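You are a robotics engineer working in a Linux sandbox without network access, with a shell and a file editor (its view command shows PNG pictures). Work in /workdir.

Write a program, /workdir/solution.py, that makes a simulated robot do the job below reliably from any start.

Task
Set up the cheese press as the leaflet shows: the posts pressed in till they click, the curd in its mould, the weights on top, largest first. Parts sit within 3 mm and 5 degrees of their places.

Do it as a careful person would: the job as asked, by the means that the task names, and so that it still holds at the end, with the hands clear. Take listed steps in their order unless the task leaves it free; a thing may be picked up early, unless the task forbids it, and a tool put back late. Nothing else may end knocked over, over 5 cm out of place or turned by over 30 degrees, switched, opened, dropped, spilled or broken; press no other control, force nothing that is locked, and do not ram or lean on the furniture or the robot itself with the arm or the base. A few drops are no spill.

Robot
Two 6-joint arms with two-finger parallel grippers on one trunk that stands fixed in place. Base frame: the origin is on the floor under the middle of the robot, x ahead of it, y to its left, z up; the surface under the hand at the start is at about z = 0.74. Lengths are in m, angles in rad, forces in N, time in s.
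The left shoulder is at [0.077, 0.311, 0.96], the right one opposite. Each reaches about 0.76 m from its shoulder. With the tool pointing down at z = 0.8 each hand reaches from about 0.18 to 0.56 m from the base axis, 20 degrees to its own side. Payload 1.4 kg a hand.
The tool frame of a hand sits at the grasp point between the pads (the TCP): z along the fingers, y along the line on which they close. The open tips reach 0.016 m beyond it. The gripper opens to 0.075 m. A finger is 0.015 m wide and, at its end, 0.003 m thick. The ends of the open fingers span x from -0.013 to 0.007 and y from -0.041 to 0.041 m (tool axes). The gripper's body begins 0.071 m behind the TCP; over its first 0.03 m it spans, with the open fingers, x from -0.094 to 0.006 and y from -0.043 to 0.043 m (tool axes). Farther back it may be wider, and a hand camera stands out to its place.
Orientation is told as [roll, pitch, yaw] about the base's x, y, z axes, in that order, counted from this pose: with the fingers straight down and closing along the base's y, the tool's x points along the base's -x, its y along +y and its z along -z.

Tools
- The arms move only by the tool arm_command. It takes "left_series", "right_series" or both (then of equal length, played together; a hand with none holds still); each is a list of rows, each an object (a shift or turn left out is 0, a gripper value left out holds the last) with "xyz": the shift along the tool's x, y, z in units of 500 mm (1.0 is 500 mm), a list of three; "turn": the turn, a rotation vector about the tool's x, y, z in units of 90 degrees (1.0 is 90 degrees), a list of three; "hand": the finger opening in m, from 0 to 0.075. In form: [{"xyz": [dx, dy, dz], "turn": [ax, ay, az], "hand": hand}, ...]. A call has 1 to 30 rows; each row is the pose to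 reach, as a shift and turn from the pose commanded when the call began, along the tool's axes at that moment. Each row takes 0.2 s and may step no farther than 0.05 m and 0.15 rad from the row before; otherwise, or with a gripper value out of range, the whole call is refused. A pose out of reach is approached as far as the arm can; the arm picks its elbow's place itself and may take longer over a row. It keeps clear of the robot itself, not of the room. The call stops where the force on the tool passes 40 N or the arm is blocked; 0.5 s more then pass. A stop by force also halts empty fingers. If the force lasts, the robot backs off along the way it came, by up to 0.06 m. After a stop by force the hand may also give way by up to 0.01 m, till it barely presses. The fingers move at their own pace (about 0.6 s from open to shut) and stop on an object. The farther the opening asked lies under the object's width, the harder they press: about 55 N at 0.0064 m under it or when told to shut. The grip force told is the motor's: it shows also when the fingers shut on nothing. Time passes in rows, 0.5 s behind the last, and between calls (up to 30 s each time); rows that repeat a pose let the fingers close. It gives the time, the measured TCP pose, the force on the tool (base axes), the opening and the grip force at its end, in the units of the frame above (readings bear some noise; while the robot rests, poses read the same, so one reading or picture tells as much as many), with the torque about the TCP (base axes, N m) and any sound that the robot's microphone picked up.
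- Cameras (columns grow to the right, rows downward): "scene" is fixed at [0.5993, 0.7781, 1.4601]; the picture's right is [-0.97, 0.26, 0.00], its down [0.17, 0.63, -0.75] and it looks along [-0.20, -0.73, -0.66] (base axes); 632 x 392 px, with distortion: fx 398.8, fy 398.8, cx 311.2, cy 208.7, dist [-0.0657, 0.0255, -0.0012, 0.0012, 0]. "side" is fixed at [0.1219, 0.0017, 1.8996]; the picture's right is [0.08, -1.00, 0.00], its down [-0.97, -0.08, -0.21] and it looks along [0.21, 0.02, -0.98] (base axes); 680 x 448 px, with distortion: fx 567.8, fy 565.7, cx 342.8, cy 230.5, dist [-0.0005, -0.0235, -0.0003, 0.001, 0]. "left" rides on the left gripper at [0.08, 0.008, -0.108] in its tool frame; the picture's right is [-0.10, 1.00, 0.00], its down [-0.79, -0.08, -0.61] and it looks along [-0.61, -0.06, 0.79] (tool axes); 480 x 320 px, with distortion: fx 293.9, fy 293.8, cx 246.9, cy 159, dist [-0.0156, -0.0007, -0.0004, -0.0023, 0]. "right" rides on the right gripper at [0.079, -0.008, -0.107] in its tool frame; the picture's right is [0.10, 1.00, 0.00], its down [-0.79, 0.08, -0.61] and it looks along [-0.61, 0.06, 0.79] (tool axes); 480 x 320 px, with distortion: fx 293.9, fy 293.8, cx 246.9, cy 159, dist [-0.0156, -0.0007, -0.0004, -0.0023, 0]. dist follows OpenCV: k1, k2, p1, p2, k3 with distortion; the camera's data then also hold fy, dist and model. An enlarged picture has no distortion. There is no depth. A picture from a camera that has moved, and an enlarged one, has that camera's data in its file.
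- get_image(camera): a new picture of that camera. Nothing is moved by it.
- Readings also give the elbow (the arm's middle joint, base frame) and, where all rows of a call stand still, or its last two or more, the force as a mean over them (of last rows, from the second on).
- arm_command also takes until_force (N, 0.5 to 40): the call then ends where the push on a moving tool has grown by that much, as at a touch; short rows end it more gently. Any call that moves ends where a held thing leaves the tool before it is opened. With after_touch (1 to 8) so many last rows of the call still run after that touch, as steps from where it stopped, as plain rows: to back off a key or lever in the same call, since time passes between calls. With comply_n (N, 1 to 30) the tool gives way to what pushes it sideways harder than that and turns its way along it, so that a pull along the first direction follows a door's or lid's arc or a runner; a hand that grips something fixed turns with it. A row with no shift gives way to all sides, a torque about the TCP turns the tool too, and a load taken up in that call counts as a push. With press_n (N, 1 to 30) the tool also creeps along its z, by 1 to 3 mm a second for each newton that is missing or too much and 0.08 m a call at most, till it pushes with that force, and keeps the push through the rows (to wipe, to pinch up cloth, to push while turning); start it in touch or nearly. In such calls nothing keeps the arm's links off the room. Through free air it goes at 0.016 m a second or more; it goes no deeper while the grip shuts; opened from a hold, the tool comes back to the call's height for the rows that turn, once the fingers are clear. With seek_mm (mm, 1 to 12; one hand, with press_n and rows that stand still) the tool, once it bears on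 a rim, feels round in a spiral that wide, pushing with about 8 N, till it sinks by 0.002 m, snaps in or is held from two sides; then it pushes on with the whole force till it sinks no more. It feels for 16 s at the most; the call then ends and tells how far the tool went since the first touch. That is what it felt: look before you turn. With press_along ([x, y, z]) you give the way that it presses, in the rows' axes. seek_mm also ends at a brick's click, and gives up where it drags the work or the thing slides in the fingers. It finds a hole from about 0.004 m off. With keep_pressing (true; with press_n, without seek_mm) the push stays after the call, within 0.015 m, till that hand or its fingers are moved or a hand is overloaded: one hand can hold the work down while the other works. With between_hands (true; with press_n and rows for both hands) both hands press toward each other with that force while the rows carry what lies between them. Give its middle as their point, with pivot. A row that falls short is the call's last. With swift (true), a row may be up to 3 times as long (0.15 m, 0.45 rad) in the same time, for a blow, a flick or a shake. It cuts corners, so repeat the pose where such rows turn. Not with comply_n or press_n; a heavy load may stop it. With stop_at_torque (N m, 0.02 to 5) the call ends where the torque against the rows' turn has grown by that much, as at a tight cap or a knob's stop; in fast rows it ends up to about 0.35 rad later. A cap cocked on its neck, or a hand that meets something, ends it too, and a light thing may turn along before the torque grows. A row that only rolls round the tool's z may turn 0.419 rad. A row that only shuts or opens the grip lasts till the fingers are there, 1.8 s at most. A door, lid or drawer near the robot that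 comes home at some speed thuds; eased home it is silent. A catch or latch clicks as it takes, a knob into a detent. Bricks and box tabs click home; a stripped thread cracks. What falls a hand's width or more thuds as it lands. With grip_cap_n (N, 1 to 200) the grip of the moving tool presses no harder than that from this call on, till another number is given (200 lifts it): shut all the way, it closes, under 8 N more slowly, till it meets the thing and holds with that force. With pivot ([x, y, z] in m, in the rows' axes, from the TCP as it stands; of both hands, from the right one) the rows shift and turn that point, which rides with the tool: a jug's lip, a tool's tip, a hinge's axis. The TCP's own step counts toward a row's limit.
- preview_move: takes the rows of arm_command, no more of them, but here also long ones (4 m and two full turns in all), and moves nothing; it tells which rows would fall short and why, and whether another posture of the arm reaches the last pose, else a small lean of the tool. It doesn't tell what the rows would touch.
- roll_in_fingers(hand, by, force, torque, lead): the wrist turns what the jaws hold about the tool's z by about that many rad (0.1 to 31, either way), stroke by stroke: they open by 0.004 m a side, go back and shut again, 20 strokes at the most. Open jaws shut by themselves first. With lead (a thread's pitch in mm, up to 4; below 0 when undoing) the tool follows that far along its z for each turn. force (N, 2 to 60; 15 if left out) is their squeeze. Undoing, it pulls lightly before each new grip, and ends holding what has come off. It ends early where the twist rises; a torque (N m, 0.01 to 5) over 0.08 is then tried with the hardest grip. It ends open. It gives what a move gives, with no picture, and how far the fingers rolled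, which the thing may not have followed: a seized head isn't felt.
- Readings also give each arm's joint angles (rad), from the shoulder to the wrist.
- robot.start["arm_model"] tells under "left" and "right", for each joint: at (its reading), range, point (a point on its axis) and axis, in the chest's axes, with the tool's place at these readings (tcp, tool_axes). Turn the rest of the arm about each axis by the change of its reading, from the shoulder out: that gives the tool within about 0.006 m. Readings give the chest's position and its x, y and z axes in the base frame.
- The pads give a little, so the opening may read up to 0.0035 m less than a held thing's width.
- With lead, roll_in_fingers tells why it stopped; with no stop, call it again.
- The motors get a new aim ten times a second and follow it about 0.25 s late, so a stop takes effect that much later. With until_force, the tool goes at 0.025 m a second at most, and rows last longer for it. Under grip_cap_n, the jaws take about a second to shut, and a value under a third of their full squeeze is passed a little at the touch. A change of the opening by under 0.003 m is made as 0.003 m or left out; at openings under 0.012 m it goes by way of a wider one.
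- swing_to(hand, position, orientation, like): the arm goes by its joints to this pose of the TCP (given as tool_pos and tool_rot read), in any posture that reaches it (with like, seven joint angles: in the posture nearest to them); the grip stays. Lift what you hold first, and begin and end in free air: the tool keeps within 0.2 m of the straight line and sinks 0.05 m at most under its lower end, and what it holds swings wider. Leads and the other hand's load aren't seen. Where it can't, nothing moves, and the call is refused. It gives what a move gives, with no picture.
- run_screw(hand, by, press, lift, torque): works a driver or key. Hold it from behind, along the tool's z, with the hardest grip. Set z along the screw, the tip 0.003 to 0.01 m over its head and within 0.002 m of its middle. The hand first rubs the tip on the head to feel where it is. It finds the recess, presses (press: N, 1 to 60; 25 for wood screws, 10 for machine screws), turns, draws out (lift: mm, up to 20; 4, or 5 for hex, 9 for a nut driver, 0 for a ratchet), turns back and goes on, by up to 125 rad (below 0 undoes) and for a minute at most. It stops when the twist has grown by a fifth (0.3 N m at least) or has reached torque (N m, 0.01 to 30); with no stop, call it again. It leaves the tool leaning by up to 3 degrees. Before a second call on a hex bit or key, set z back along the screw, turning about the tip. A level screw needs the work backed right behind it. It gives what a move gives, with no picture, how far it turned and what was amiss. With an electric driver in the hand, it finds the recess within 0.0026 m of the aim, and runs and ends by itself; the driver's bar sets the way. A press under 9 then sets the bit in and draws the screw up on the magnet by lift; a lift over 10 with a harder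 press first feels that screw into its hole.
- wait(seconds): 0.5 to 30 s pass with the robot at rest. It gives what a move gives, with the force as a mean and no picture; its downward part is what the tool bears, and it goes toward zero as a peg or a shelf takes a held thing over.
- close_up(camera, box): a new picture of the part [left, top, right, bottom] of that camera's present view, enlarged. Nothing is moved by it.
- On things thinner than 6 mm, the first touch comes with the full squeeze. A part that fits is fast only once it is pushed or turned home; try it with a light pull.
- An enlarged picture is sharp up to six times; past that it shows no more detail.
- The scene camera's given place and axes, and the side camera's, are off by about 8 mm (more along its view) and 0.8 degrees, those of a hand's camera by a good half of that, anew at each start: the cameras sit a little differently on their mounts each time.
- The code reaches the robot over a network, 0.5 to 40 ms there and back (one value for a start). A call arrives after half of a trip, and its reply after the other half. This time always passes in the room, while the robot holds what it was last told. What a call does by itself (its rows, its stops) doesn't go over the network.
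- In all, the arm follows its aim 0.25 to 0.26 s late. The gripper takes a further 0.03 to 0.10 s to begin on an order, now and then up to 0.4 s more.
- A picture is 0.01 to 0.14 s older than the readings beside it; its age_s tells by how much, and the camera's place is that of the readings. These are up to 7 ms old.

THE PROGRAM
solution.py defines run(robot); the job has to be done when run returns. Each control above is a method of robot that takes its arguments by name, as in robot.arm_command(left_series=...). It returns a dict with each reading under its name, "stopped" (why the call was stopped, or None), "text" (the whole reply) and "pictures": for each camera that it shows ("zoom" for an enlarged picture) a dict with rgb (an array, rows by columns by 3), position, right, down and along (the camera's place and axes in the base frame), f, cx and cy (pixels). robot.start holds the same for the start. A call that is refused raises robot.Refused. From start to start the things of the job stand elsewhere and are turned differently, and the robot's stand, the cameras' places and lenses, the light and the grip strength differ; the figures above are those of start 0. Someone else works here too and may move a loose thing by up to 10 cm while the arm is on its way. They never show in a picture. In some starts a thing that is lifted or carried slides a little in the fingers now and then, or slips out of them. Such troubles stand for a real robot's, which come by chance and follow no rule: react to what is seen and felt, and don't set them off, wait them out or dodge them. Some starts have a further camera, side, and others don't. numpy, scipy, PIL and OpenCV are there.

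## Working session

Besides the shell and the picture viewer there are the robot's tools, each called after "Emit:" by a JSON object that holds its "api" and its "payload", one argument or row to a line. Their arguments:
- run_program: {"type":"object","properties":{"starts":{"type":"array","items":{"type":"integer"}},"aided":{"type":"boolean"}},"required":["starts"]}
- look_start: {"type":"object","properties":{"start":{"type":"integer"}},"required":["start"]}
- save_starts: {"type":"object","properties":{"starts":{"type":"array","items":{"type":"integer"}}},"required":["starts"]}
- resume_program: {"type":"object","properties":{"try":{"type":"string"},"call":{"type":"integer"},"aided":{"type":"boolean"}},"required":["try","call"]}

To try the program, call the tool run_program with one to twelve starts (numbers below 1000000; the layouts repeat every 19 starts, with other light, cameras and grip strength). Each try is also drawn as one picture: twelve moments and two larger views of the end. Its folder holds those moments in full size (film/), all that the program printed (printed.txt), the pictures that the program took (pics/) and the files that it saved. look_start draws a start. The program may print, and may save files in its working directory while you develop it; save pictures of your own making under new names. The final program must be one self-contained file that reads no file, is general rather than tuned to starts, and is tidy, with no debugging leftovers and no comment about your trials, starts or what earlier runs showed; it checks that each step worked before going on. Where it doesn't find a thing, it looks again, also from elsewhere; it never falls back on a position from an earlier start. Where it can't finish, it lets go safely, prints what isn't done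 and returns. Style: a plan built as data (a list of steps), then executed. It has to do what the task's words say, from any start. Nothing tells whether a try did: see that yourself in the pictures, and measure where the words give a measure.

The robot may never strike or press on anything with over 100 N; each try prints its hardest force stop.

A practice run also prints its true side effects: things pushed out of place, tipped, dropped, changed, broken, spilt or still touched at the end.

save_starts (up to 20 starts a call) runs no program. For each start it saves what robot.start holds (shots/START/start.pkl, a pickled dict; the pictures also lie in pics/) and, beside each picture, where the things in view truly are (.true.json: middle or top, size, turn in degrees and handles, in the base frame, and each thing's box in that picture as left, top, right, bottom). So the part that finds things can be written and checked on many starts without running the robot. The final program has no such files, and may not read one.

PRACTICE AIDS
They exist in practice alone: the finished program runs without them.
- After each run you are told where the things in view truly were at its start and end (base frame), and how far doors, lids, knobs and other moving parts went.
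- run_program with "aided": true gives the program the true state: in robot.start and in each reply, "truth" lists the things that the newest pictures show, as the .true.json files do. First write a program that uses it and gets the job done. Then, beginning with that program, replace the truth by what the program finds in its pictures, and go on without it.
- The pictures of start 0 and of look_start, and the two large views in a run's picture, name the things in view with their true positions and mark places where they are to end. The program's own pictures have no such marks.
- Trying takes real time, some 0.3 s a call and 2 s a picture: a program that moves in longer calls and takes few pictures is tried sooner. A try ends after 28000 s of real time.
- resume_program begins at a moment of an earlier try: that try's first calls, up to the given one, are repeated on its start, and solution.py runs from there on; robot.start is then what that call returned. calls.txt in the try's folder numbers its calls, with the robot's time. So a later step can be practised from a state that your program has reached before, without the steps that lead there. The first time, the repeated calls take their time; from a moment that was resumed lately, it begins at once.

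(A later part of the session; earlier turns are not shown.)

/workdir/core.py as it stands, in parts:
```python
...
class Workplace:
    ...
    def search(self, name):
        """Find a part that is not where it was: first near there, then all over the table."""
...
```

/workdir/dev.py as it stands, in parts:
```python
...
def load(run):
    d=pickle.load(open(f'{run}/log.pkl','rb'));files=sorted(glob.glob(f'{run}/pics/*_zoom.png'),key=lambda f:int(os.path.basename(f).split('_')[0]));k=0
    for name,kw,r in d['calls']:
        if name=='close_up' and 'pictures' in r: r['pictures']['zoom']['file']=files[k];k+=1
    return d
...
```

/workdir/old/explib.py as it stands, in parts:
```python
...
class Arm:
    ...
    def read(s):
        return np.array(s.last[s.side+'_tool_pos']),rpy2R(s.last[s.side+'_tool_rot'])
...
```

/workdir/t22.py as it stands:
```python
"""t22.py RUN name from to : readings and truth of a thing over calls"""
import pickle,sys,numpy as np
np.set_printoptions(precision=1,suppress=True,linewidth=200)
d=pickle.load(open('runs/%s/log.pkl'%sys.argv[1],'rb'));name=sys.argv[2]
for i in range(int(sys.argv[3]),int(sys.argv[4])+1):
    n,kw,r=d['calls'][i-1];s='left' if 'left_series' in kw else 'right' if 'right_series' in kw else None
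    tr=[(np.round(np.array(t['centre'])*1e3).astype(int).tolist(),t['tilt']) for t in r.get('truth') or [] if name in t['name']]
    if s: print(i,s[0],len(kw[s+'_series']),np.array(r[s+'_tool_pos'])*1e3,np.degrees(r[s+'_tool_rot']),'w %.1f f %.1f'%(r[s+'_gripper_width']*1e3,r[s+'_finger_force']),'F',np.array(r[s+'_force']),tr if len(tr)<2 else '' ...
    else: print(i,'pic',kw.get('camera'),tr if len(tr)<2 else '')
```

```bash
cd /workdir; python t22.py 025_start120 large 925 1012 | cut -c1-150 | grep -v pic; cat v2.py
```

```text
925 r 22 [525.5   9.5 987. ] [  4.8 -34.4  32.5] w 55.8 f 54.6 F [ 1.2  0.2 -2.2] [([526, 15, 972], 2)]  
926 l 17 [ 417.6  149.6 1002.5] [  0.4 -53.6 -46.4] w 25.9 f 0.1 F [ 3.9 -0.5  1.8] [([526, 15, 972], 2)]  
929 r 3 [527.8  10.8 982.2] [  4.3 -35.5  33. ] w 55.8 f 54.6 F [1.9 1.7 0.4] [([529, 17, 968], 1)]  
930 r 3 [527.    8.4 981.8] [  3.5 -35.5  33.7] w 55.8 f 53.8 F [ 3.5  1.9 -1.1] [([528, 15, 968], 1)]  
931 r 3 [524.4   4.4 980.8] [  3.2 -34.7  33.7] w 55.8 f 54.8 F [-9.8 -5.6 -8.5] [([524, 12, 967], 0)]  
932 r 3 [519.8   3.1 982.5] [  3.1 -33.7  33.9] w 55.8 f 54.2 F [-2.4 -1.9 -4.8] [([520, 10, 968], 1)]  
933 r 3 [521.4   4.3 984.7] [  2.7 -34.   34.3] w 55.8 f 53.8 F [ 2.8  1.8 -3.5] [([522, 10, 970], 1)]  
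934 r 3 [524.3   4.4 987.6] [  2.6 -34.5  34.3] w 55.8 f 54.2 F [ 4.1  3.1 -1.8] [([524, 12, 973], 1)]  
935 r 3 [523.6   5.1 982.4] [  2.6 -34.2  34.3] w 55.8 f 54.9 F [ 0.7 -0.2 -3.9] [([524, 12, 968], 1)]  
938 r 3 [524.5   4.5 982.5] [  2.7 -34.2  34.3] w 55.8 f 54.1 F [ 1.8  0.7 -3.6] [([524, 12, 968], 1)]  
939 r 3 [526.2   3.4 982.7] [  2.9 -34.5  34. ] w 55.8 f 54.6 F [10.2  6.4 -1.5] [([526, 11, 967], 1)]  
940 r 3 [525.1   2.7 980.3] [  2.8 -34.2  34.1] w 55.8 f 55.3 F [ 2.3  2.4 -4. ] [([525, 10, 966], 1)]  
941 r 3 [524.7   3.  984.4] [  2.7 -34.3  34.1] w 55.8 f 54.5 F [-0.9 -0.4 -5.1] [([525, 10, 970], 1)]  
944 r 3 [525.1   2.9 982.9] [  2.7 -34.4  34.1] w 55.8 f 54.6 F [ 1.3  1.  -4.6] [([525, 10, 968], 1)]  
945 r 3 [525.4   3.2 975.1] [  2.7 -34.3  34.1] w 55.8 f 54.3 F [-1.2 -0.4 -5.2] [([525, 10, 961], 1)]  
946 r 3 [524.7   2.5 965. ] [  2.7 -34.4  34.1] w 55.8 f 54.4 F [ 3.9  1.9 -3.3] [([525, 10, 950], 1)]  
947 r 3 [524.2   4.1 958.7] [  2.7 -34.3  34.2] w 55.8 f 54.3 F [-6.1 -3.2 -6. ] [([525, 10, 944], 1)]  
948 r 3 [525.9   2.7 953.5] [  2.7 -34.5  34.1] w 55.8 f 54.6 F [ 1.3  1.8 -4. ] [([526, 10, 939], 1)]  
949 r 3 [525.2   2.9 945. ] [  2.7 -34.4  34.1] w 55.8 f 54.5 F [ 2.3  0.5 -4.2] [([525, 10, 930], 1)]  
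950 r 3 [524.7   2.7 938.3] [  2.7 -34.6  34.1] w 55.8 f 54.9 F [ 6.7  5.1 -3. ] [([525, 10, 923], 1)]  
951 r 3 [524.7   3.2 934.3] [  2.7 -34.9  34.2] w 55.8 f 54.7 F [ 2.   1.1 -4. ] [([525, 10, 920], 0)]  
952 r 9 [525.6   2.5 990.2] [  2.7 -35.   34.1] w 55.8 f 54.0 F [-4.2 -2.5 -7. ] [([526, 10, 976], 0)]  
953 r 3 [525.7   3.1 984.5] [  2.7 -34.9  34.2] w 55.8 f 54.5 F [ 1.9  1.2 -3.4] [([526, 10, 970], 0)]  
954 r 3 [525.1   3.4 982.7] [  2.6 -34.7  34.2] w 55.8 f 54.7 F [ 1.6  0.9 -3.7] [([526, 10, 968], 0)]  
957 r 3 [523.2   3.7 974.7] [  2.9 -34.2  34.3] w 55.8 f 54.5 F [-8.7 -4.9 -8.5] [([524, 9, 961], 1)]  
958 r 3 [525.3   2.5 969.8] [  2.9 -34.4  34. ] w 55.8 f 53.9 F [ 2.4  0.7 -4. ] [([525, 10, 955], 1)]  
959 r 3 [525.    2.8 960.6] [  2.9 -34.3  34. ] w 55.8 f 54.6 F [-6.4 -3.5 -6.7] [([525, 9, 946], 1)]  
960 r 3 [525.6   3.3 956.1] [  2.9 -34.8  34. ] w 55.8 f 54.3 F [ 2.6  0.8 -3.2] [([526, 10, 941], 0)]  
961 r 3 [525.4   2.9 948.8] [  3.  -34.9  33.9] w 55.8 f 54.5 F [ 9.5  5.4 -1.3] [([526, 10, 934], 0)]  
962 r 3 [524.4   4.  941.7] [  3.  -34.9  34. ] w 55.8 f 54.0 F [ 2.4  1.9 -3.7] [([526, 10, 927], 0)]  
963 r 3 [523.7   2.2 933.1] [  3.  -34.6  33.9] w 55.8 f 54.5 F [ 3.1  2.4 -4.6] [([524, 9, 918], 1)]  
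964 r 3 [525.1   3.6 930.3] [  3.  -35.1  34. ] w 55.8 f 54.2 F [ 3.5  2.4 -2.6] [([526, 10, 916], 0)]  
965 r 8 [523.7   2.1 985.7] [  3.  -35.4  34. ] w 55.8 f 54.8 F [-2.3 -1.4 -5.5] [([524, 9, 971], 0)]  
966 r 3 [525.1   2.6 985.9] [  3.  -35.4  33.9] w 55.8 f 54.3 F [-2.  -1.9 -4.7] [([525, 10, 972], 0)]  
967 r 3 [525.    3.8 985.2] [  3.  -35.4  34. ] w 55.8 f 54.4 F [-1.6 -1.6 -6.3] [([526, 10, 971], 0)]  
970 r 3 [525.9   3.2 977.4] [  2.8 -34.8  34. ] w 55.8 f 54.4 F [10.4  6.3 -1.1] [([526, 10, 962], 0)]  
971 r 3 [523.8   3.6 968. ] [  2.8 -34.5  34.1] w 55.8 f 54.2 F [ 6.  3. -3.] [([525, 9, 953], 1)]  
972 r 3 [523.9   4.5 961. ] [  2.8 -34.5  34.1] w 55.8 f 54.3 F [ 4.6  2.  -3.6] [([525, 10, 946], 1)]  
973 r 3 [523.9   4.  954. ] [  2.8 -34.3  34.1] w 55.8 f 54.6 F [ 2.6  2.5 -3.3] [([525, 10, 939], 1)]  
974 r 3 [524.4   4.5 944.8] [  2.7 -34.4  34.1] w 55.8 f 55.0 F [ 2.8  2.3 -3.5] [([526, 10, 930], 1)]  
975 r 3 [523.9   4.9 940. ] [  2.7 -34.6  34.2] w 55.8 f 54.2 F [ 7.2  4.8 -2.7] [([525, 10, 925], 1)]  
976 r 3 [523.8   3.8 932.9] [  2.7 -34.5  34.1] w 55.8 f 54.3 F [ 1.9  1.  -3.4] [([525, 9, 919], 1)]  
977 r 3 [524.2   3.9 927.5] [  2.8 -34.7  34.1] w 55.8 f 54.2 F [ 4.   1.7 -3.8] [([525, 10, 913], 1)]  
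978 r 3 [525.5   3.1 924.4] [  2.7 -34.9  34. ] w 55.8 f 54.7 F [ 7.9  5.2 -2.7] [([526, 10, 909], 0)]  
979 r 9 [524.5   3.4 985.7] [  2.7 -35.4  34.1] w 55.8 f 54.7 F [-2.2 -0.6 -6.2] [([525, 10, 971], 0)]  
980 r 3 [525.    4.2 984.9] [  2.7 -35.3  34.2] w 55.8 f 54.6 F [-5.9 -2.7 -6.7] [([526, 10, 971], 0)]  
981 r 3 [525.    3.8 985.2] [  2.7 -35.3  34.1] w 55.8 f 54.5 F [ 0.4 -0.9 -3.7] [([526, 10, 971], 0)]  
982 r 3 [524.1   4.1 983.7] [  2.7 -35.1  34.2] w 55.8 f 54.0 F [ 2.3  0.8 -3.7] [([525, 10, 969], 0)]  
985 r 3 [522.6   3.5 978.8] [  2.8 -34.5  34.1] w 55.8 f 54.7 F [ 0.2 -0.9 -4. ] [([524, 9, 964], 1)]  
986 r 3 [524.8   4.9 975.3] [  2.8 -34.8  34.1] w 55.8 f 54.5 F [ 0.9  0.6 -3.7] [([526, 11, 961], 0)]  
987 r 3 [524.5   4.7 961.7] [  2.8 -34.2  34.1] w 55.8 f 54.1 F [-8.4 -4.7 -7.7] [([526, 10, 947], 1)]  
988 r 3 [524.1   5.2 953.7] [  2.8 -34.2  34.1] w 55.8 f 54.5 F [ 4.7  3.  -1.7] [([525, 10, 939], 1)]  
989 r 3 [523.5   4.2 944.4] [  2.7 -34.3  34.1] w 55.8 f 54.0 F [ 2.9  2.5 -4.3] [([525, 10, 929], 1)]  
990 r 3 [523.6   4.  940.9] [  2.7 -34.5  34.1] w 55.8 f 54.3 F [ 3.2  1.6 -3.4] [([525, 10, 926], 1)]  
991 r 7 [523.5   4.  984.5] [  2.6 -35.3  34.1] w 55.8 f 55.2 F [-3.5 -2.2 -4.7] [([525, 10, 970], 0)]  
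992 r 3 [524.1   3.9 984.8] [  2.6 -35.3  34.1] w 55.8 f 54.2 F [-2.9 -2.  -5.6] [([525, 10, 971], 0)]  
995 r 3 [523.4   3.7 975.2] [  2.6 -34.7  34.1] w 55.8 f 54.6 F [ 4.4  2.8 -2.5] [([524, 10, 960], 1)]  
996 r 3 [524.3   4.  969.2] [  2.7 -34.7  34. ] w 55.8 f 54.1 F [ 2.4  0.7 -3. ] [([525, 10, 955], 0)]  
997 r 3 [524.1   3.8 958.5] [  2.7 -34.3  34. ] w 55.8 f 54.6 F [ 3.2  2.1 -3.7] [([525, 10, 944], 1)]  
998 r 3 [523.9   4.  952.9] [  2.7 -34.4  34.1] w 55.8 f 54.9 F [ 3.   1.5 -3.8] [([525, 10, 938], 1)]  
999 r 3 [523.5   3.1 947.1] [  2.7 -34.5  34. ] w 55.8 f 54.0 F [ 2.3  0.9 -3.6] [([524, 9, 933], 1)]  
1000 r 3 [523.8   4.9 941.4] [  2.6 -34.7  34.1] w 55.8 f 54.4 F [-3.2 -2.1 -4.1] [([525, 10, 927], 0)]  
1001 r 3 [524.3   2.7 932.2] [  2.5 -34.7  34.3] w 55.8 f 55.0 F [ 5.2  4.7 -3.7] [([525, 10, 917], 1)]  
1002 r 3 [525.    3.7 929.1] [  2.5 -35.1  34.3] w 55.8 f 54.6 F [ 8.7  5.3 -2.6] [([526, 10, 914], 0)]  
1003 r 8 [523.7   2.9 984.3] [  2.5 -35.5  34.3] w 55.8 f 54.9 F [-3.  -2.  -5.4] [([524, 9, 971], 0)]  
1004 r 3 [524.2   3.6 984. ] [  2.5 -35.3  34.3] w 55.8 f 54.4 F [-1.2 -1.9 -4.9] [([525, 10, 970], 0)]  
1007 r 3 [523.8   4.1 982.1] [  2.5 -35.3  34.4] w 55.8 f 54.6 F [ 0.3  0.5 -3.4] [([525, 10, 968], 0)]  
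1008 r 3 [525.2   3.9 974.4] [  2.5 -35.1  34.3] w 55.8 f 54.1 F [ 1.8  2.4 -3.7] [([526, 10, 960], 0)]  
1009 r 3 [525.3   2.4 963.4] [  2.6 -34.7  34.2] w 55.8 f 54.6 F [10.4  6.  -1.6] [([525, 10, 948], 1)]  
1010 r 3 [523.7   4.4 953.3] [  2.6 -34.4  34.4] w 55.8 f 54.2 F [ 4.8  3.3 -2.9] [([525, 10, 939], 1)]  
1011 r 3 [524.6   4.7 950.3] [  2.6 -34.6  34.4] w 55.8 f 54.6 F [ 1.4  1.5 -3.9] [([526, 10, 936], 1)]  
1012 l 4 [ 417.3  148.4 1003.6] [  0.7 -53.9 -47. ] w 37.8 f 0.0 F [1.1 0.1 0.5] [([526, 11, 936], 1)]  
"""v2.py RUN calls cols scale : raw pictures of calls"""
import sys
from dev import *
d=load('runs/'+sys.argv[1]);ims=[];L=[]
for c in eval(sys.argv[2]):
    n,kw,r=d['calls'][c-1]
    if n=='close_up': ims.append(picture(r)['rgb']);L.append(f"{c} {kw['camera']}")
sheet(ims,int(sys.argv[3]),labels=L,scale=float(sys.argv[4]))
```

```bash
cd /workdir; python t22.py 025_start115 large 584 625 | cut -c1-150
```

```text
584 l 20 [249.1 417.8 981.3] [-2.5  3.1 33.2] w 25.8 f 0.1 F [-1.3 -0.8 -0.6] [([213, -237, 760], 14)]  
585 r 21 [ 207.6 -246.7  912.8] [  0.3  10.  -15.4] w 26.1 f 0.1 F [0.7 0.1 0.3] [([213, -237, 760], 14)]  
586 pic right [([213, -237, 760], 14)]
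587 r 4 [ 206.5 -246.2  911.5] [  0.4  10.3 -15.4] w 75.1 f 0.1 F [-0.1 -0.3  0.1] [([213, -237, 760], 14)]  
588 r 23 [ 209.8 -231.8  825.3] [-0.3 10.   6.7] w 75.1 f 0.2 F [0.  0.9 1.4] [([213, -237, 760], 14)]  
589 pic right [([213, -237, 760], 14)]
590 r 6 [ 209.3 -230.8  798.2] [-0.6  5.8  6.3] w 75.1 f 0.0 F [-0.2 -0.7  0.3] [([213, -237, 760], 14)]  
591 r 5 [ 209.1 -230.3  772.6] [-0.6  5.7  6.2] w 75.1 f 0.0 F [-0.1  0.   0.4] [([213, -237, 760], 14)]  
592 r 3 [ 208.4 -230.3  771. ] [-0.6  5.7  6.2] w 75.1 f 0.1 F [ 0.1 -0.7  0. ] [([213, -237, 760], 14)]  
593 pic right [([213, -237, 760], 14)]
594 r 4 [ 209.5 -232.   767.2] [-0.4 10.   6.1] w 75.1 f 0.1 F [-1.3 -0.4  0.4] [([213, -237, 760], 14)]  
595 r 4 [ 209.6 -231.8  767.3] [-0.5 10.1  6.1] w 57.1 f 58.2 F [-0.5  0.   1.2] [([213, -237, 760], 15)]  
596 r 7 [ 213.9 -231.7  814.2] [-0.2  8.8  6.1] w 56.5 f 54.5 F [ 0.5  0.8 -5.2] [([217, -237, 804], 16)]  
597 r 3 [ 211.9 -232.7  821.7] [-0.4  9.1  6.2] w 56.5 f 54.7 F [ 0.4  0.8 -6.2] [([215, -238, 812], 16)]  
598 pic right [([215, -238, 812], 16)]
599 r 30 [ 270.9  -47.9 1009.3] [-16.5   1.7 114. ] w 56.5 f 55.5 F [-0.5 -1.6 -5.9] [([282, -62, 987], 27)]  
600 r 12 [ 256.2   78.2 1003.9] [ -4.9  20.3 170.6] w 56.5 f 55.2 F [ 0.1 -1.5 -4.5] [([273, 60, 975], 11)]  
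601 l 22 [260.4 218.9 985.4] [ -5.1 -67.  -71.1] w 25.8 f 0.3 F [1.3 1.8 0.4] [([273, 60, 975], 11)]  
602 pic right [([273, 60, 975], 11)]
603 pic left [([273, 60, 975], 11)]
604 r 5 [257.1  81.4 997.4] [ -6.4  28.6 169.5] w 56.5 f 55.1 F [0.1 5.5 0.1] [([277, 65, 968], 2)]  
605 r 3 [258.8  85.2 997. ] [ -7.2  29.1 169.3] w 56.5 f 55.1 F [ 0.1 -1.4 -2.6] [([279, 69, 968], 1)]  
606 r 3 [260.6  86.8 996.7] [ -7.5  29.5 169.1] w 56.5 f 54.8 F [-1.  -0.7 -3.9] [([280, 71, 967], 1)]  
607 r 3 [261.7  88.9 996.3] [ -8.   29.5 168.8] w 56.5 f 54.6 F [-0.4 -0.5 -4.3] [([281, 73, 966], 1)]  
608 r 3 [262.4  89.  996.6] [ -8.1  29.6 168.8] w 56.5 f 54.0 F [ 0.1  1.1 -3.7] [([281, 73, 966], 1)]  
609 l 4 [260.1 218.7 985.3] [ -3.8 -67.2 -72.5] w 37.7 f 0.0 F [ 0.5  2.3 -0.4] [([281, 73, 966], 1)]  
610 r 7 [ 255.8   86.5 1038.3] [ -5.4  26.9 170.6] w 56.5 f 54.4 F [-0.7 -8.1 -8.3] [([274, 70, 1009], 4)]  
611 l 22 [248.9 418.4 980.1] [-2.5  3.4 33.1] w 37.7 f 0.1 F [-1.1 -1.3 -0.2] [([275, 71, 1010], 4)]  
612 r 30 [ 258.7 -434.3  980.3] [ -4.3  -3.8 -23.8] w 56.5 f 54.9 F [ 4.4 -1.5 -2.5] [([263, -423, 966], 28)]  
613 r 3 [ 239.2 -444.   977.6] [ -2.7  -4.2 -36. ] w 56.5 f 55.1 F [ 1.3 -1.4 -3.2] [([245, -431, 963], 29)]  
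614 l 17 [228.5 196.5 939.8] [ -3.8 -19.  -61.3] w 37.7 f 0.1 F [1.3 0.9 0.3] [([245, -431, 963], 29)]  
615 pic left [([245, -431, 963], 29)]
616 l 17 [251.  416.1 981.8] [-2.3  3.1 33.3] w 37.7 f 0.0 F [-0.5 -0.4 -1. ] [([245, -431, 963], 29)]  
617 r 28 [283.1  74.3 990.6] [  2.5  26.  -51.3] w 56.5 f 54.4 F [ 2.   1.4 -4.3] [([289, 62, 970], 5)]  
618 l 15 [ 161.5  182.  1051.8] [ -0.5 -36.3 -38.5] w 37.7 f 0.1 F [ 1.6  2.4 -1. ] [([289, 62, 970], 5)]  
619 pic right [([289, 62, 970], 5)]
620 pic left [([289, 62, 970], 5)]
621 r 4 [280.   79.6 989.5] [  5.5  27.2 -50.4] w 56.5 f 54.3 F [2.7 1.1 1.2] [([287, 67, 968], 2)]  
622 r 3 [277.6  82.4 989.2] [  5.7  27.1 -49.9] w 56.5 f 54.3 F [-0.3 -0.5 -3.3] [([285, 70, 968], 2)]  
623 r 3 [276.3  83.4 984.6] [  5.1  26.9 -50.1] w 56.5 f 54.6 F [ 2.6  2.1 -3.1] [([284, 71, 963], 2)]  
624 l 4 [ 161.5  182.3 1052. ] [ -0.6 -36.5 -38.2] w 49.9 f 0.2 F [-0.1 -0.3  0.4] [([283, 71, 963], 2)]  
625 r 7 [ 279.4   75.7 1027.6] [  3.2  24.2 -51.2] w 56.5 f 54.6 F [-2.  -1.5 -5.6] [([285, 64, 1007], 5)]  
```

```bash
cd /workdir; python t22.py 025_start120 large 1112 1146 | cut -c1-150; OMP_NUM_THREADS=1 python v2.py 025_start120 'range(1120,1146)' 3 0.8
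```

```text
1112 r 3 [524.5   4.  914.7] [  1.9 -34.8  27. ] w 55.8 f 54.8 F [-0.4 -1.  -4.5] [([525, 10, 901], 0)]  
1113 l 4 [ 435.6  154.1 1021.8] [  0.5 -49.  -52.1] w 49.7 f 0.0 F [ 1.3 -0.6  0.9] [([525, 10, 901], 0)]  
1114 r 8 [524.7   3.6 977.3] [  1.9 -34.7  27. ] w 55.8 f 54.6 F [-3.7 -2.4 -5.7] [([525, 10, 963], 1)]  
1115 l 18 [235.3 427.8 981.2] [ 1.6  1.3 33.2] w 49.7 f 0.1 F [0.7 0.3 1.1] [([525, 10, 963], 1)]  
1116 r 29 [ 252.6 -429.   994.1] [ -1.9  -4.1 -37.4] w 55.8 f 54.4 F [ 2.1 -0.6 -1.6] [([246, -430, 979], 30)]  
1117 r 2 [ 252.6 -429.   994.1] [ -1.9  -4.1 -37.4] w 55.8 f 53.9 F [ 2.5 -0.8 -3.9] [([246, -430, 979], 30)]  
1118 l 15 [417.1  98.8 923.6] [  0.8 -24.1 -32.8] w 49.7 f 0.2 F [-2.9  0.9 -1.9] [([246, -431, 979], 30)]  
1119 pic left [([246, -431, 979], 30)]
1120 l 15 [236.2 429.7 980.3] [ 1.5  1.2 33.4] w 49.7 f 0.0 F [2.  2.2 2.3] [([245, -430, 979], 30)]  
1121 r 27 [ 521.9    2.6 1003.1] [  2.  -34.1  26.8] w 55.8 f 53.5 F [-2.7 -2.  -5.2] [([523, 9, 986], 2)]  
1122 l 18 [ 446.1  162.8 1021.6] [  0.4 -48.5 -56.9] w 49.7 f 0.1 F [2.5 0.4 1.4] [([523, 9, 987], 2)]  
1123 pic right [([523, 9, 987], 2)]
1124 pic left [([523, 9, 987], 2)]
1125 r 4 [525.6   4.4 990.1] [  1.6 -32.1  27.2] w 55.8 f 53.8 F [ 0.6  0.3 -4.9] [([526, 11, 974], 1)]  
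1126 r 3 [525.1   4.1 984.1] [  1.5 -31.7  27.2] w 55.8 f 53.1 F [-0.9  0.2 -4.8] [([525, 10, 966], 1)]  
1127 r 3 [526.6   5.7 993.6] [  1.6 -32.6  27.2] w 55.8 f 53.9 F [-3.6 -1.7 -4. ] [([527, 12, 977], 0)]  
1128 r 4 [524.1   2.8 975.1] [  1.5 -31.   27.2] w 55.8 f 53.9 F [-1.2 -1.3 -6.5] [([523, 9, 957], 2)]  
1129 r 5 [520.5   0.  960.9] [  1.  -27.1  27.5] w 55.8 f 53.7 F [-1.6 -1.5 -4. ] [([522, 8, 948], 5)]  
1130 r 4 [521.7   3.4 982.2] [  1.2 -30.2  27.6] w 55.8 f 53.5 F [ 1.5  1.7 -3.8] [([522, 8, 964], 3)]  
1131 r 3 [525.4   4.4 995.1] [  1.4 -32.8  27.3] w 55.8 f 53.7 F [ 4.8  3.8 -3.5] [([524, 9, 972], 1)]  
1132 pic right [([524, 9, 972], 1)]
1133 pic left [([524, 9, 972], 1)]
1134 l 4 [ 446.3  162.8 1021.5] [  0.6 -48.6 -57.3] w 61.9 f 0.0 F [ 0.5 -1.  -0.8] [([524, 9, 972], 1)]  
1135 r 9 [ 491.2  -19.6 1088.4] [  2.  -37.6  26.9] w 55.8 f 53.7 F [ 5.2  3.  -2.3] [([493, -12, 1072], 5)]  
1136 l 18 [236.2 429.2 979.7] [ 1.1  0.8 33. ] w 61.9 f 0.1 F [ 0.4 -0.1 -1.3] [([492, -13, 1071], 5)]  
1137 r 25 [ 271.2 -439.5 1022.2] [ -2.2  -8.3 -36.8] w 55.8 f 53.3 F [ 2.1 -0.3 -2.8] [([264, -442, 1002], 20)]  
1138 r 2 [ 271.2 -439.4 1022.2] [ -2.2  -8.3 -36.8] w 55.8 f 52.9 F [ 1.4 -0.1 -3.2] [([264, -442, 1002], 20)]  
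1139 l 15 [416.9  99.2 923.1] [  0.7 -23.7 -32.6] w 61.9 f 0.1 F [-1.6  0.9 -0.5] [([264, -442, 1002], 20)]  
1140 pic left [([264, -442, 1002], 20)]
1141 l 15 [237.  432.2 981.7] [ 1.6  1.  33.3] w 61.9 f 0.2 F [3.2 1.2 1. ] [([264, -442, 1002], 20)]  
1142 r 29 [506.8 -10.4 985.8] [  2.5 -27.   34.2] w 55.8 f 53.3 F [-8.2 -5.1  4.3] [([509, -4, 963], 14)]  
1143 l 17 [ 427.8  142.8 1035.4] [  0.3 -43.5 -46.8] w 61.9 f 0.1 F [ 2.9 -1.4  0.9] [([509, -4, 963], 14)]  
1144 pic right [([509, -4, 963], 14)]
1145 pic left [([509, -4, 963], 14)]
1146 l 4 [ 428.2  142.9 1035.5] [  0.5 -43.5 -47.1] w 73.8 f 0.1 F [ 0.1 -0.3 -0.4] [([509, -4, 963], 14)]  
```

View /workdir/v/a.png

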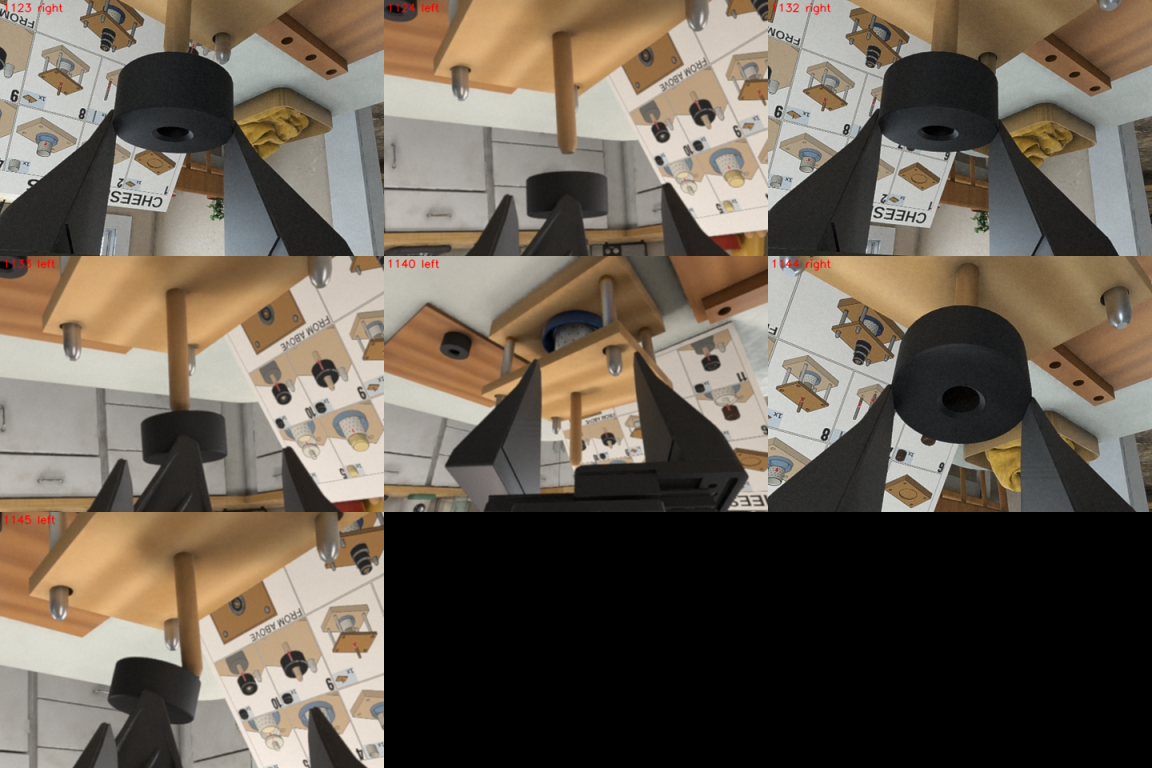

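```bash
cd /workdir; cat > t23.py <<'E'
import pickle,sys,numpy as np
np.set_printoptions(precision=3,suppress=True,linewidth=200)
d=pickle.load(open('runs/%s/log.pkl'%sys.argv[1],'rb'))
for i in range(int(sys.argv[2]),int(sys.argv[3])+1):
    n,kw,r=d['calls'][i-1];s='left' if 'left_series' in kw else 'right' if 'right_series' in kw else None
    if s: print(i,s[0],np.array(r[s+'_joint angles'])[[0,1,3,4,5,6]],(np.array(kw[s+'_series'][-1].get('xyz',[0,0,0]))*500).round(1),(np.array(kw[s+'_series'][-1].get('turn',[0,0,0]))*90).round(1),[k for k in r if 'reach' in k or 'joints allow' in k])
E
python t23.py 025_start120 925 945; python t23.py 025_start120 1121 1131; python t23.py 025_start115 599 608
```

```text
925 r [ 0.562  0.853  0.651  1.037  1.485 -0.003] [-198.3  263.   -36.3] [-18.7   4.1 -18.9] ["right joints allow a turn about the tool's z of"]
926 l [ 0.253 -0.127  2.084  0.326  1.138 -0.353] [   1.2 -335.8  -35.5] [ 37.7 -47.2  74. ] ["left joints allow a turn about the tool's z of"]
929 r [ 0.564  0.827  0.724  0.97   1.489 -0.01 ] [ 5.7 -1.4  8.8] [ 0.2  0.2 -0.6] ["right joints allow a turn about the tool's z of"]
930 r [ 0.562  0.813  0.75   0.96   1.496 -0.021] [ 3.  -2.6 -5.2] [ 0.5  0.4 -0.5] ["right joints allow a turn about the tool's z of"]
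931 r [ 0.56   0.803  0.77   0.965  1.499 -0.023] [ 1.7 -0.4 -4.4] [ 0.2  0.2 -0.1] ["right joints allow a turn about the tool's z of"]
932 r [ 0.564  0.806  0.75   0.998  1.503 -0.023] [-2.5  0.7 -3.3] [ 0.  -0.  -0.1] ["right joints allow a turn about the tool's z of"]
933 r [ 0.565  0.813  0.728  1.007  1.504 -0.028] [-4.  -0.7 -0.3] [ 0.1 -0.6 -0.2] ["right joints allow a turn about the tool's z of"]
934 r [ 0.564  0.826  0.698  1.018  1.504 -0.028] [-1.6 -0.8  0.7] [ 0.1 -0.3  0. ] ["right joints allow a turn about the tool's z of"]
935 r [ 0.564  0.824  0.721  1.002  1.504 -0.03 ] [ 1.  -0.3  1. ] [ 0.  -0.1  0. ] ["right joints allow a turn about the tool's z of"]
938 r [ 0.562  0.824  0.721  1.002  1.504 -0.03 ] [ 0.6 -1.7  0.8] [-0.   0.   0.1] ["right joints allow a turn about the tool's z of"]
939 r [ 0.559  0.82   0.728  0.993  1.501 -0.03 ] [-1.1 -0.5 -1.6] [ 0.  -0.3  0. ] ["right joints allow a turn about the tool's z of"]
940 r [ 0.559  0.817  0.742  0.988  1.501 -0.03 ] [-0.3  0.4 -1.5] [-0. -0.  0.] ["right joints allow a turn about the tool's z of"]
941 r [ 0.56   0.82   0.721  1.004  1.503 -0.03 ] [-2.4  0.4 -2.6] [ 0.  -0.2  0. ] ["right joints allow a turn about the tool's z of"]
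944 r [ 0.559  0.815  0.735  0.993  1.503 -0.03 ] [ 2.5 -0.7  3.3] [ 0.1 -0.  -0.1] ["right joints allow a turn about the tool's z of"]
945 r [ 0.56   0.808  0.78   0.956  1.503 -0.03 ] [ 3.9 -0.1  5.6] [-0. -0. -0.] ["right joints allow a turn about the tool's z of"]
1121 r [0.581 0.857 0.574 1.115 1.6   0.094] [ 40.4 520.1 -53.4] [-28.9 -31.  -60.2] ["right joints allow a turn about the tool's z of"]
1122 l [ 0.171  0.077  1.733  0.668  0.997 -0.616] [ -28.6 -340.7  -51. ] [ 38.5 -40.6  84.7] ["left joints allow a turn about the tool's z of"]
1125 r [0.581 0.965 0.41  1.206 1.599 0.091] [10.3 -0.2 13.4] [ 0.3  2.7 -0.2] ["right joints allow a turn about the tool's z of"]
1126 r [0.581 0.942 0.476 1.169 1.6   0.091] [ 1.6 -0.5  1.3] [ 0. -0. -0.] ["right joints allow a turn about the tool's z of"]
1127 r [0.581 0.983 0.363 1.227 1.6   0.091] [-1.6 -0.1 -2. ] [ 0. -0. -0.] ["right joints allow a turn about the tool's z of"]
1128 r [0.579 0.918 0.555 1.126 1.599 0.091] [ 4.1 -0.5  2.8] [ 0.  0. -0.] ["right joints allow a turn about the tool's z of"]
1129 r [0.578 1.051 0.339 1.279 1.597 0.087] [23.1 -1.1 14.6] [ 0.5  5.9 -0.2] ["right joints allow a turn about the tool's z of"]
1130 r [0.583 1.    0.363 1.251 1.6   0.089] [-17.5   2.  -17.1] [-0.3 -4.   0.1] ["right joints allow a turn about the tool's z of"]
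1131 r [0.581 0.946 0.429 1.194 1.604 0.089] [-9.6 -0.3 -5.9] [-0.1 -2.1  0.1] ["right joints allow a turn about the tool's z of"]
599 r [ 1.08   0.103  1.641  1.185  1.77  -0.935] [ -52.1  175.1 -207.9] [  24.7  -24.3 -105.7] ["right joints allow a turn about the tool's z of"]
600 r [ 1.323  0.436  1.302  1.281  1.915 -1.691] [-122.8  -39.3    8.1] [  1.6   6.4 -57.4] ["right joints allow a turn about the tool's z of"]
601 l [-0.293 -0.305  2.307  1.279  0.405 -1.686] [ 102.6 -173.6    8.7] [ 60.4 -43.3  96.9] ["left joints allow a turn about the tool's z of"]
604 r [ 1.37   0.431  1.4    1.175  2.065 -1.649] [-8.   0.4 12.8] [ 0.3  6.9 -0.1] ["right joints allow a turn about the tool's z of"]
605 r [ 1.37   0.436  1.4    1.155  2.072 -1.656] [ 3.7 -6.4  0.4] [1.1 1.2 0.5] ["right joints allow a turn about the tool's z of"]
606 r [ 1.37   0.44   1.4    1.145  2.079 -1.656] [ 3.4 -3.  -0.7] [0.6 0.8 0.5] ["right joints allow a turn about the tool's z of"]
607 r [ 1.368  0.443  1.398  1.136  2.08  -1.658] [ 3.  -1.5 -1.6] [0.4 0.5 0.3] ["right joints allow a turn about the tool's z of"]
608 r [ 1.367  0.443  1.398  1.134  2.08  -1.66 ] [ 2.5  0.  -2.4] [0.2 0.3 0.2] ["right joints allow a turn about the tool's z of"]
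```

```bash
cd /workdir; cat > t24.py <<'E'
import pickle,sys,glob,re,numpy as np
np.set_printoptions(precision=1,suppress=True,linewidth=200)
for run in sorted(sum([glob.glob('runs/'+p+'_*') for p in sys.argv[1:]],[])):
    try: d=pickle.load(open(run+'/log.pkl','rb'));notes=open(run+'/notes.txt').read()
    except Exception: continue
    m=re.search(r'===== Put the curd(.*?)===== Put the follower',notes,re.S)
    if not m: continue
    L=[l for l in m.group(1).split('\n') if ' meas ' in l]; I=[l for l in m.group(1).split('\n') if ' insp ' in l]
    if not L: continue
    c=int(L[-1].split()[0][1:])
    def tr(i,name):
        for t in d['calls'][i-1][2].get('truth') or []:
            if name in t['name']: return np.array(t['centre'])*1e3,t['tilt']
        return np.full(3,np.nan),-1
    b=tr(c,'base')[0]
    r=d['calls'][c][2];s='left' if 'left_series' in d['calls'][c][1] else 'right'
    print(run[5:],s[0],'mould',(tr(c,'mould')[0]-b)[:2],'curd before',(tr(c,'curd')[0]-b)[:2],tr(c,'curd')[1],'after',(tr(c+2,'curd')[0]-b)[:2],'mould',(tr(c+2,'mould')[0]-b)[:2],'| meas',L[-1][L[-1].index('off'):],'| insp',I[-1][I[-1].index('off'):] if I else '',np.degrees(r[s+'_tool_rot']).round())
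E
python t24.py 02[0-5]; python - <<'E'
import pickle
d=pickle.load(open('/workdir/runs/025_start120/log.pkl','rb'))
print(d['calls'][300][2]['truth'][:3])
E
```

```text
022_start100 l mould [0. 0.] curd before [0. 0.] 1 after [ 2. -1.] mould [0. 0.] | meas off [-0.3  0.3 33.5] lean 0.2 | insp off [ 1.6 -0.7 -0.1] lean 2.7 [ -1. -21. -33.]
022_start103 l mould [0. 0.] curd before [0. 0.] 0 after [0. 0.] mould [0. 0.] | meas off [ 0.3 -0.3 33.7] lean 0.1 | insp off [-0.2 -0.5  0.3] lean 0.5 [ -5. -21. -26.]
022_start104 l mould [ 0. -1.] curd before [0. 0.] 0 after [ 3. -1.] mould [ 1. -1.] | meas off [-0.2  0.5 33.6] lean 0.2 | insp off [3.3 0.3 0.3] lean 2.9 [ -1.  -9. -47.]
022_start107 l mould [1. 0.] curd before [ 0. -1.] 1 after [3. 1.] mould [2. 1.] | meas off [ 0.2 -0.9 33.4] lean 0.2 | insp off [0.2 3.4 3.2] lean 4.4 [ -6. -12. -12.]
022_start108 l mould [-1.  1.] curd before [-2.  0.] 1 after [0. 0.] mould [-1.  0.] | meas off [-1.9  0.  32.8] lean 0.1 | insp off [ 1.  -1.2 -2.5] lean 1.1 [  0. -14. -35.]
022_start109 l mould [1. 0.] curd before [1. 0.] 1 after [1. 0.] mould [1. 0.] | meas off [ 0.7 -0.1 33.9] lean 0.2 | insp off [ 0.4  1.4 -0.5] lean 4.1 [  1. -10. -52.]
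022_start111 l mould [1. 0.] curd before [-1.  0.] 1 after [ 2. -2.] mould [ 1. -1.] | meas off [-0.9 -0.4 34.3] lean 0.2 | insp off [ 1.  -2.1  0.6] lean 2.1 [ -3. -21. -36.]
022_start95 l mould [1. 0.] curd before [0. 0.] 1 after [1. 0.] mould [1. 0.] | meas off [-0.  -0.3 34.7] lean 0.1 | insp off [2.4 0.8 0.1] lean 2.2 [ -0. -14. -47.]
022_start96 l mould [0. 0.] curd before [0. 0.] 1 after [2. 1.] mould [0. 0.] | meas off [ 0.2 -0.  33. ] lean 0.2 | insp off [1.9 1.1 0.1] lean 1.9 [ -2.  -7. -45.]
022_start97 l mould [ 0. -1.] curd before [0. 0.] 1 after [0. 0.] mould [ 0. -1.] | meas off [-0.1  0.7 34.9] lean 0.0 | insp off [ 0.4 -1.4 -2.2] lean 3.1 [ -0. -18. -38.]
022_start98 l mould [0. 0.] curd before [0. 0.] 1 after [1. 0.] mould [0. 0.] | meas off [-0.3 -0.5 33.3] lean 0.2 | insp off [ 0.2 -0.   0.2] lean 2.0 [ -4. -23. -54.]
022_start99 l mould [-1.  0.] curd before [ 0. -2.] 1 after [2. 1.] mould [0. 0.] | meas off [ 0.  -0.9 33.3] lean 0.2 | insp off [2.  1.  0.2] lean 2.1 [  1. -11. -40.]
025_start114 l mould [0. 1.] curd before [1. 1.] 1 after [ 1. -1.] mould [0. 1.] | meas off [ 0.8  0.6 33.9] lean 0.7 | insp off [ 1.7 -1.4  0.4] lean 3.3 [   4.  -12. -108.]
025_start115 l mould [0. 0.] curd before [-1. -1.] 1 after [3. 0.] mould [2. 0.] | meas off [-1.  -0.1 33.4] lean 0.3 | insp off [ 1.9 -2.5 -0.2] lean 5.5 [ -3.  -8. -44.]
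025_start117 l mould [ 0. -1.] curd before [0. 0.] 0 after [1. 1.] mould [0. 0.] | meas off [-0.6 -0.7 33. ] lean 0.1 | insp off [1.7 0.8 0.1] lean 2.7 [ -3. -22. -70.]
025_start120 l mould [ 0. -1.] curd before [1. 1.] 1 after [ 2. -2.] mould [ 1. -2.] | meas off [ 0.5  0.4 33.4] lean 0.1 | insp off [ 2.9 -1.9 -0.2] lean 3.4 [  1. -24. -39.]
025_start121 l mould [0. 0.] curd before [0. 0.] 0 after [ 1. -1.] mould [1. 0.] | meas off [-0.1 -0.8 33. ] lean 0.3 | insp off [ 2.1 -2.2 -3.1] lean 2.1 [ -1. -11. -36.]
025_start123 l mould [ 0. -2.] curd before [ 0. -1.] 1 after [3. 0.] mould [ 2. -1.] | meas off [-0.6 -0.  32.7] lean 0.1 | insp off [ 2.7 -1.5 -2.2] lean 2.8 [ -1.  -9. -39.]
025_start124 l mould [0. 0.] curd before [1. 0.] 1 after [ 3. -1.] mould [ 1. -1.] | meas off [ 0.3  0.3 33.5] lean 0.2 | insp off [3.3 0.5 1. ] lean 4.2 [  1. -19. -32.]
025_start125 l mould [ 0. -1.] curd before [ 1. -1.] 0 after [ 1. -1.] mould [ 0. -1.] | meas off [ 1.  -0.2 33.4] lean 0.3 | insp off [ 1.8 -2.4 -3.6] lean 2.1 [ -2. -13. -32.]
025_start129 l mould [0. 0.] curd before [-1. -1.] 1 after [-1.  2.] mould [0. 1.] | meas off [-0.7 -0.2 32.9] lean 0.2 | insp off [ 1.1  0.5 -1.8] lean 1.7 [ -2. -27. -25.]
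025_start130 l mould [0. 0.] curd before [ 0. -1.] 1 after [1. 0.] mould [0. 0.] | meas off [-0.1 -0.8 32.7] lean 0.0 | insp off [ 2.6 -2.7 -3.4] lean 1.9 [ -3. -22. -36.]
025_start131 l mould [0. 0.] curd before [0. 1.] 1 after [2. 2.] mould [0. 1.] | meas off [-0.2  0.7 33.5] lean 0.1 | insp off [2.1 1.6 0.2] lean 2.3 [ -2. -16. -43.]
025_start132 l mould [1. 0.] curd before [ 1. -1.] 1 after [ 2. -2.] mould [ 2. -1.] | meas off [ 0.5 -1.3 36.1] lean 0.6 | insp off [ 2.1 -1.9  0.1] lean 1.7 [ -2. -13. -36.]
[{'name': 'cheese press base', 'centre': [0.525, 0.01, 0.757], 'size': [0.21, 0.15, 0.035], 'yaw': -90.0, 'tilt': 0, 'foot_top_z': [0.74, 0.775]}, {'name': 'whey dish', 'centre': [0.525, 0.009, 0.78], 'size': [0.095, 0.095, 0.022], 'yaw': -125.0, 'tilt': 0, 'foot_top_z': [0.769, 0.791]}, {'name': 'cheese mould', 'centre': [0.526, 0.008, 0.801], 'size': [0.059, 0.059, 0.056], 'yaw': -120.0, 'tilt': 0, 'foot_top_z': [0.773, 0.829]}]
```

```bash
cd /workdir; awk '/===== Put the curd/{f=1} /===== Put the follower/{f=0} f' runs/025_start124/notes.txt | cut -c1-170; cat runs/025_start124/calls.txt | sed -n '165,175p' | cut -c1-120; cat exp6.py | head -40; cat replay.py | head -60
```

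```text
#169 ===== Put the curd
#172 spot q 0.81 [ 3.4  4.  -1.7] lean 1.1 z 742.8
#172 grasp left score 0.93 tilt 20 h 37
#175 spot q 0.81 [-1.  -1.1  0. ] lean 1.2 z 742.9
#179 spot q 0.72 [ 1.  -0.1 -0.2] lean 0.9 z 742.6
#181 closed 48.6 mm 5.8 N
#184 grip q 0.63 [-0.2 -0.2  0.3 -0.   0.   0. ] open 48.6
#188 grip q 0.63 [ 1.2  0.5 -1.5  0.   0.  -0. ] open 48.6
#188 meas 70/98 43/59 86/86 229/231 110/113 110/123 hand [0.5 0.6 0.2] off [ 1.6 -0.8 83.8] lean 0.4
#193 settled [-0.1 -0.5  0.3]
#195 meas 69/89 44/57 91/91 228/232 89/95 77/92 hand [ 0.3 -1.   0.2] off [ 0.5  0.2 56.5] lean 0.1
#206 settled [-1.2 -0.2  0.5]
#208 grip q 0.68 [ 0.4  0.3 -0.3  0.   0.  -0. ] open 48.6
#208 meas 39/51 20/29 80/80 227/232 62/80 76/88 hand [0.4 0.  0. ] off [ 1.5  0.6 33.6] lean 0.2
#214 settled [-0.3  0.1 -0. ]
#216 grip q 0.69 [ 0.  -0.  -0.1  0.   0.  -0. ] open 48.6
#216 meas 36/49 21/28 78/79 228/232 63/78 75/87 hand [ 0.1  0.7 -0.5] off [ 0.3  0.3 33.5] lean 0.2
#220 insp 32/37 0/0 113/113 228/232 138/147 108/124 hand [-0.4 -0.4 -0.2] off [3.3 0.5 1. ] lean 4.2
165 237.9 s close_up
166 239.8 s arm_command
167 241.4 s arm_command
168 241.4 s close_up
169 241.4 s close_up
170 245.9 s arm_command
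171 252.0 s arm_command
172 252.0 s close_up
173 253.7 s arm_command
174 255.2 s arm_command
175 255.2 s close_up
def _run(robot):
    import pickle
    w=Worker(robot);w.learn();rng=np.random.default_rng(1);out=[];part=w.things['the curd'];arm=w.arms[0]
    grasp,view=w.look_over('the curd',Site(raised(part.pose,0.034),0.03,[]))
    part=w.things['the curd'];spin=np.arctan2(*(grasp.tool[1::-1,1]))-np.pi/2
    plain=arm.set_fingers
    def truth(): return [t for t in arm.reply['truth'] if 'curd' in t['name']][0]
    for k in range(30):
        mode=k%5
        def fingers(opening,**o):
            if opening>0: return plain(opening,**o)
            if mode==0: plain(0,grip_cap_n=1.5)
            if mode==1: plain(0.054);plain(0,grip_cap_n=1.5)
            if mode==2: plain(0.047,grip_cap_n=1.5)
            if mode==3: plain(0.054);plain(0.047,grip_cap_n=2.5)
            if mode==4: plain(0,grip_cap_n=1)
        arm.set_fingers=fingers
        tool=grasp.tool;tilt=np.degrees(np.arcsin(tool[2,0]))
        try:
            w.grasp(Grasp(1,arm,tool),part)
        except Trouble as e:
            print(k,e);w.back_off();grasp,view=w.look_over('the curd',Site(raised(part.pose,0.034),0.03,[]));part=w.things['the curd'];continue
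        F=arm.reply['left_finger_force'],arm.opening;rest=arm.tool;t0=truth()
        up=raised(rest,0.034);y=up[:3,1];f=np.cross(y,Z)
        lean_=[(0,0),(0,0),(0,0),(2,0),(-2,0),(0,1.5),(0,-1.5)][k%7]
        goal=nudged(up,np.r_[0,0,0,(lean_[0]*y+lean_[1]*f)*DEG])
        arm.settle(goal,1.5*MM,1.5*MM,tries=7,askew=0.4*DEG)
        t1=truth();g=gap(arm.tool,rest)[3:]/DEG;F2=arm.reply['left_finger_force']
        rel=(0.062,0.053)[k%2]
        arm.held=None;plain(rel);t2=truth();plain(0.066);arm.lead=np.zeros(6);arm.move(raised(arm.tool,0.02))
        kick=(np.array(t2['centre'])-t1['centre'])*1e3
        out.append(dict(k=k,mode=mode,F=F,F2=F2,tilt=tilt,pitch=g@y,roll=g@f,true=(t0['tilt'],t1['tilt'],t2['tilt']),kick=(kick@f,kick@y,kick[2]),rel=rel))
        part.pose=pose(w.origin[:3,3]+(np.array(t2['centre'])-t0['centre']),swing(w.origin[:3,2],Z)@w.origin[:3,:3])
        pickle.dump(out,open('out.pkl','wb'))
    if robot.start['truth'][0]['centre'][1]<-0.05:
        HOLDS[CURD].force=30;arm.set_fingers=plain;w.grasp(Grasp(1,arm,tool),part);print('hard grip',arm.reply['left_finger_force']);w.let_go(arm)
    w.finish()
"""Replay a logged run through a solution file. usage: replay(run, sol, hook); fits are recorded in FITS with the call number."""
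import pickle,glob,os,sys,copy,numpy as np,types,cv2
from PIL import Image
class Done(BaseException): pass
class Replayer:
    class Refused(Exception): pass
    def __init__(s,run,until=10**9):
        d=pickle.load(open(f'{run}/log.pkl','rb'));s.start=d['start'];s.log=d['calls'];s.calls=[];s.until=until
        files=sorted(glob.glob(f'{run}/pics/*_zoom.png'),key=lambda f:int(os.path.basename(f).split('_')[0]));k=0
        for name,kw,r in s.log:
            if name=='close_up' and 'pictures' in r: r['pictures']['zoom']['file']=files[k];k+=1
    def __getattr__(s,name):
        def call(**kw):
            i=len(s.calls)
            if i>=min(len(s.log),s.until): raise Done
            n,k,r=s.log[i]
            if n!=name: print('DIVERGED at',i+1,n,name);raise Done
            s.calls.append(0)
            if 'refused' in r: raise s.Refused(r['refused'])
            if n=='close_up':
                p=dict(r['pictures']['zoom']);p['rgb']=np.array(Image.open(p['file']).convert('RGB'));return dict(r,pictures={'zoom':p})
            return r
        return call
def module(path):
    src=open(path).read()
    if 'import pickle as _pickle' in src: src=src[:src.index('import pickle as _pickle')]
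    m=types.ModuleType('sol');sys.modules['sol']=m;exec(compile(src,path,'exec'),m.__dict__);return m
def record(run,sol,until=10**9,since=0):
    m=module(sol);r=Replayer(run,until);F=[];fit=m.fit
    def snap(xs): return [copy.copy(x) for x in xs]
    def spy(things,views,freedoms,others=(),reach=0.005):
        if len(r.calls)<since: return fit(things,views,freedoms,others,reach)
        before=snap(things),snap(views);match=fit(things,views,freedoms,others,reach)
        F.append(dict(call=len(r.calls),who=sys._getframe(1).f_code.co_name,before=before,things=snap(things),views=snap(views),others=snap([o for o in others if o not in things]),q=[match.quality(t) for t in things]));return match
    m.fit=spy
    try: m.run(r)
    except Done: pass
    except Exception as e: print('ended:',repr(e))
    return m,F,r
def paint(m,f,i,scale=1,crop=None):
    v=f['views'][i];im=cv2.resize(v.rgb,None,fx=scale,fy=scale,interpolation=cv2.INTER_CUBIC)
    for t in f['things']:
        for p in m.outline(t,v,f['others']+f['things'])[1]: cv2.circle(im,tuple(np.round(((p+0.5)*scale-0.5)*16).astype(int).tolist()),12,(255,0,255),-1,cv2.LINE_AA,4)
    if crop is not None:
        c=((v.project(crop[0])+.5)*scale).astype(int);h=crop[1];im=np.pad(im,((h,h),(h,h),(0,0)))[c[1]:c[1]+2*h,c[0]:c[0]+2*h]
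    return im
```

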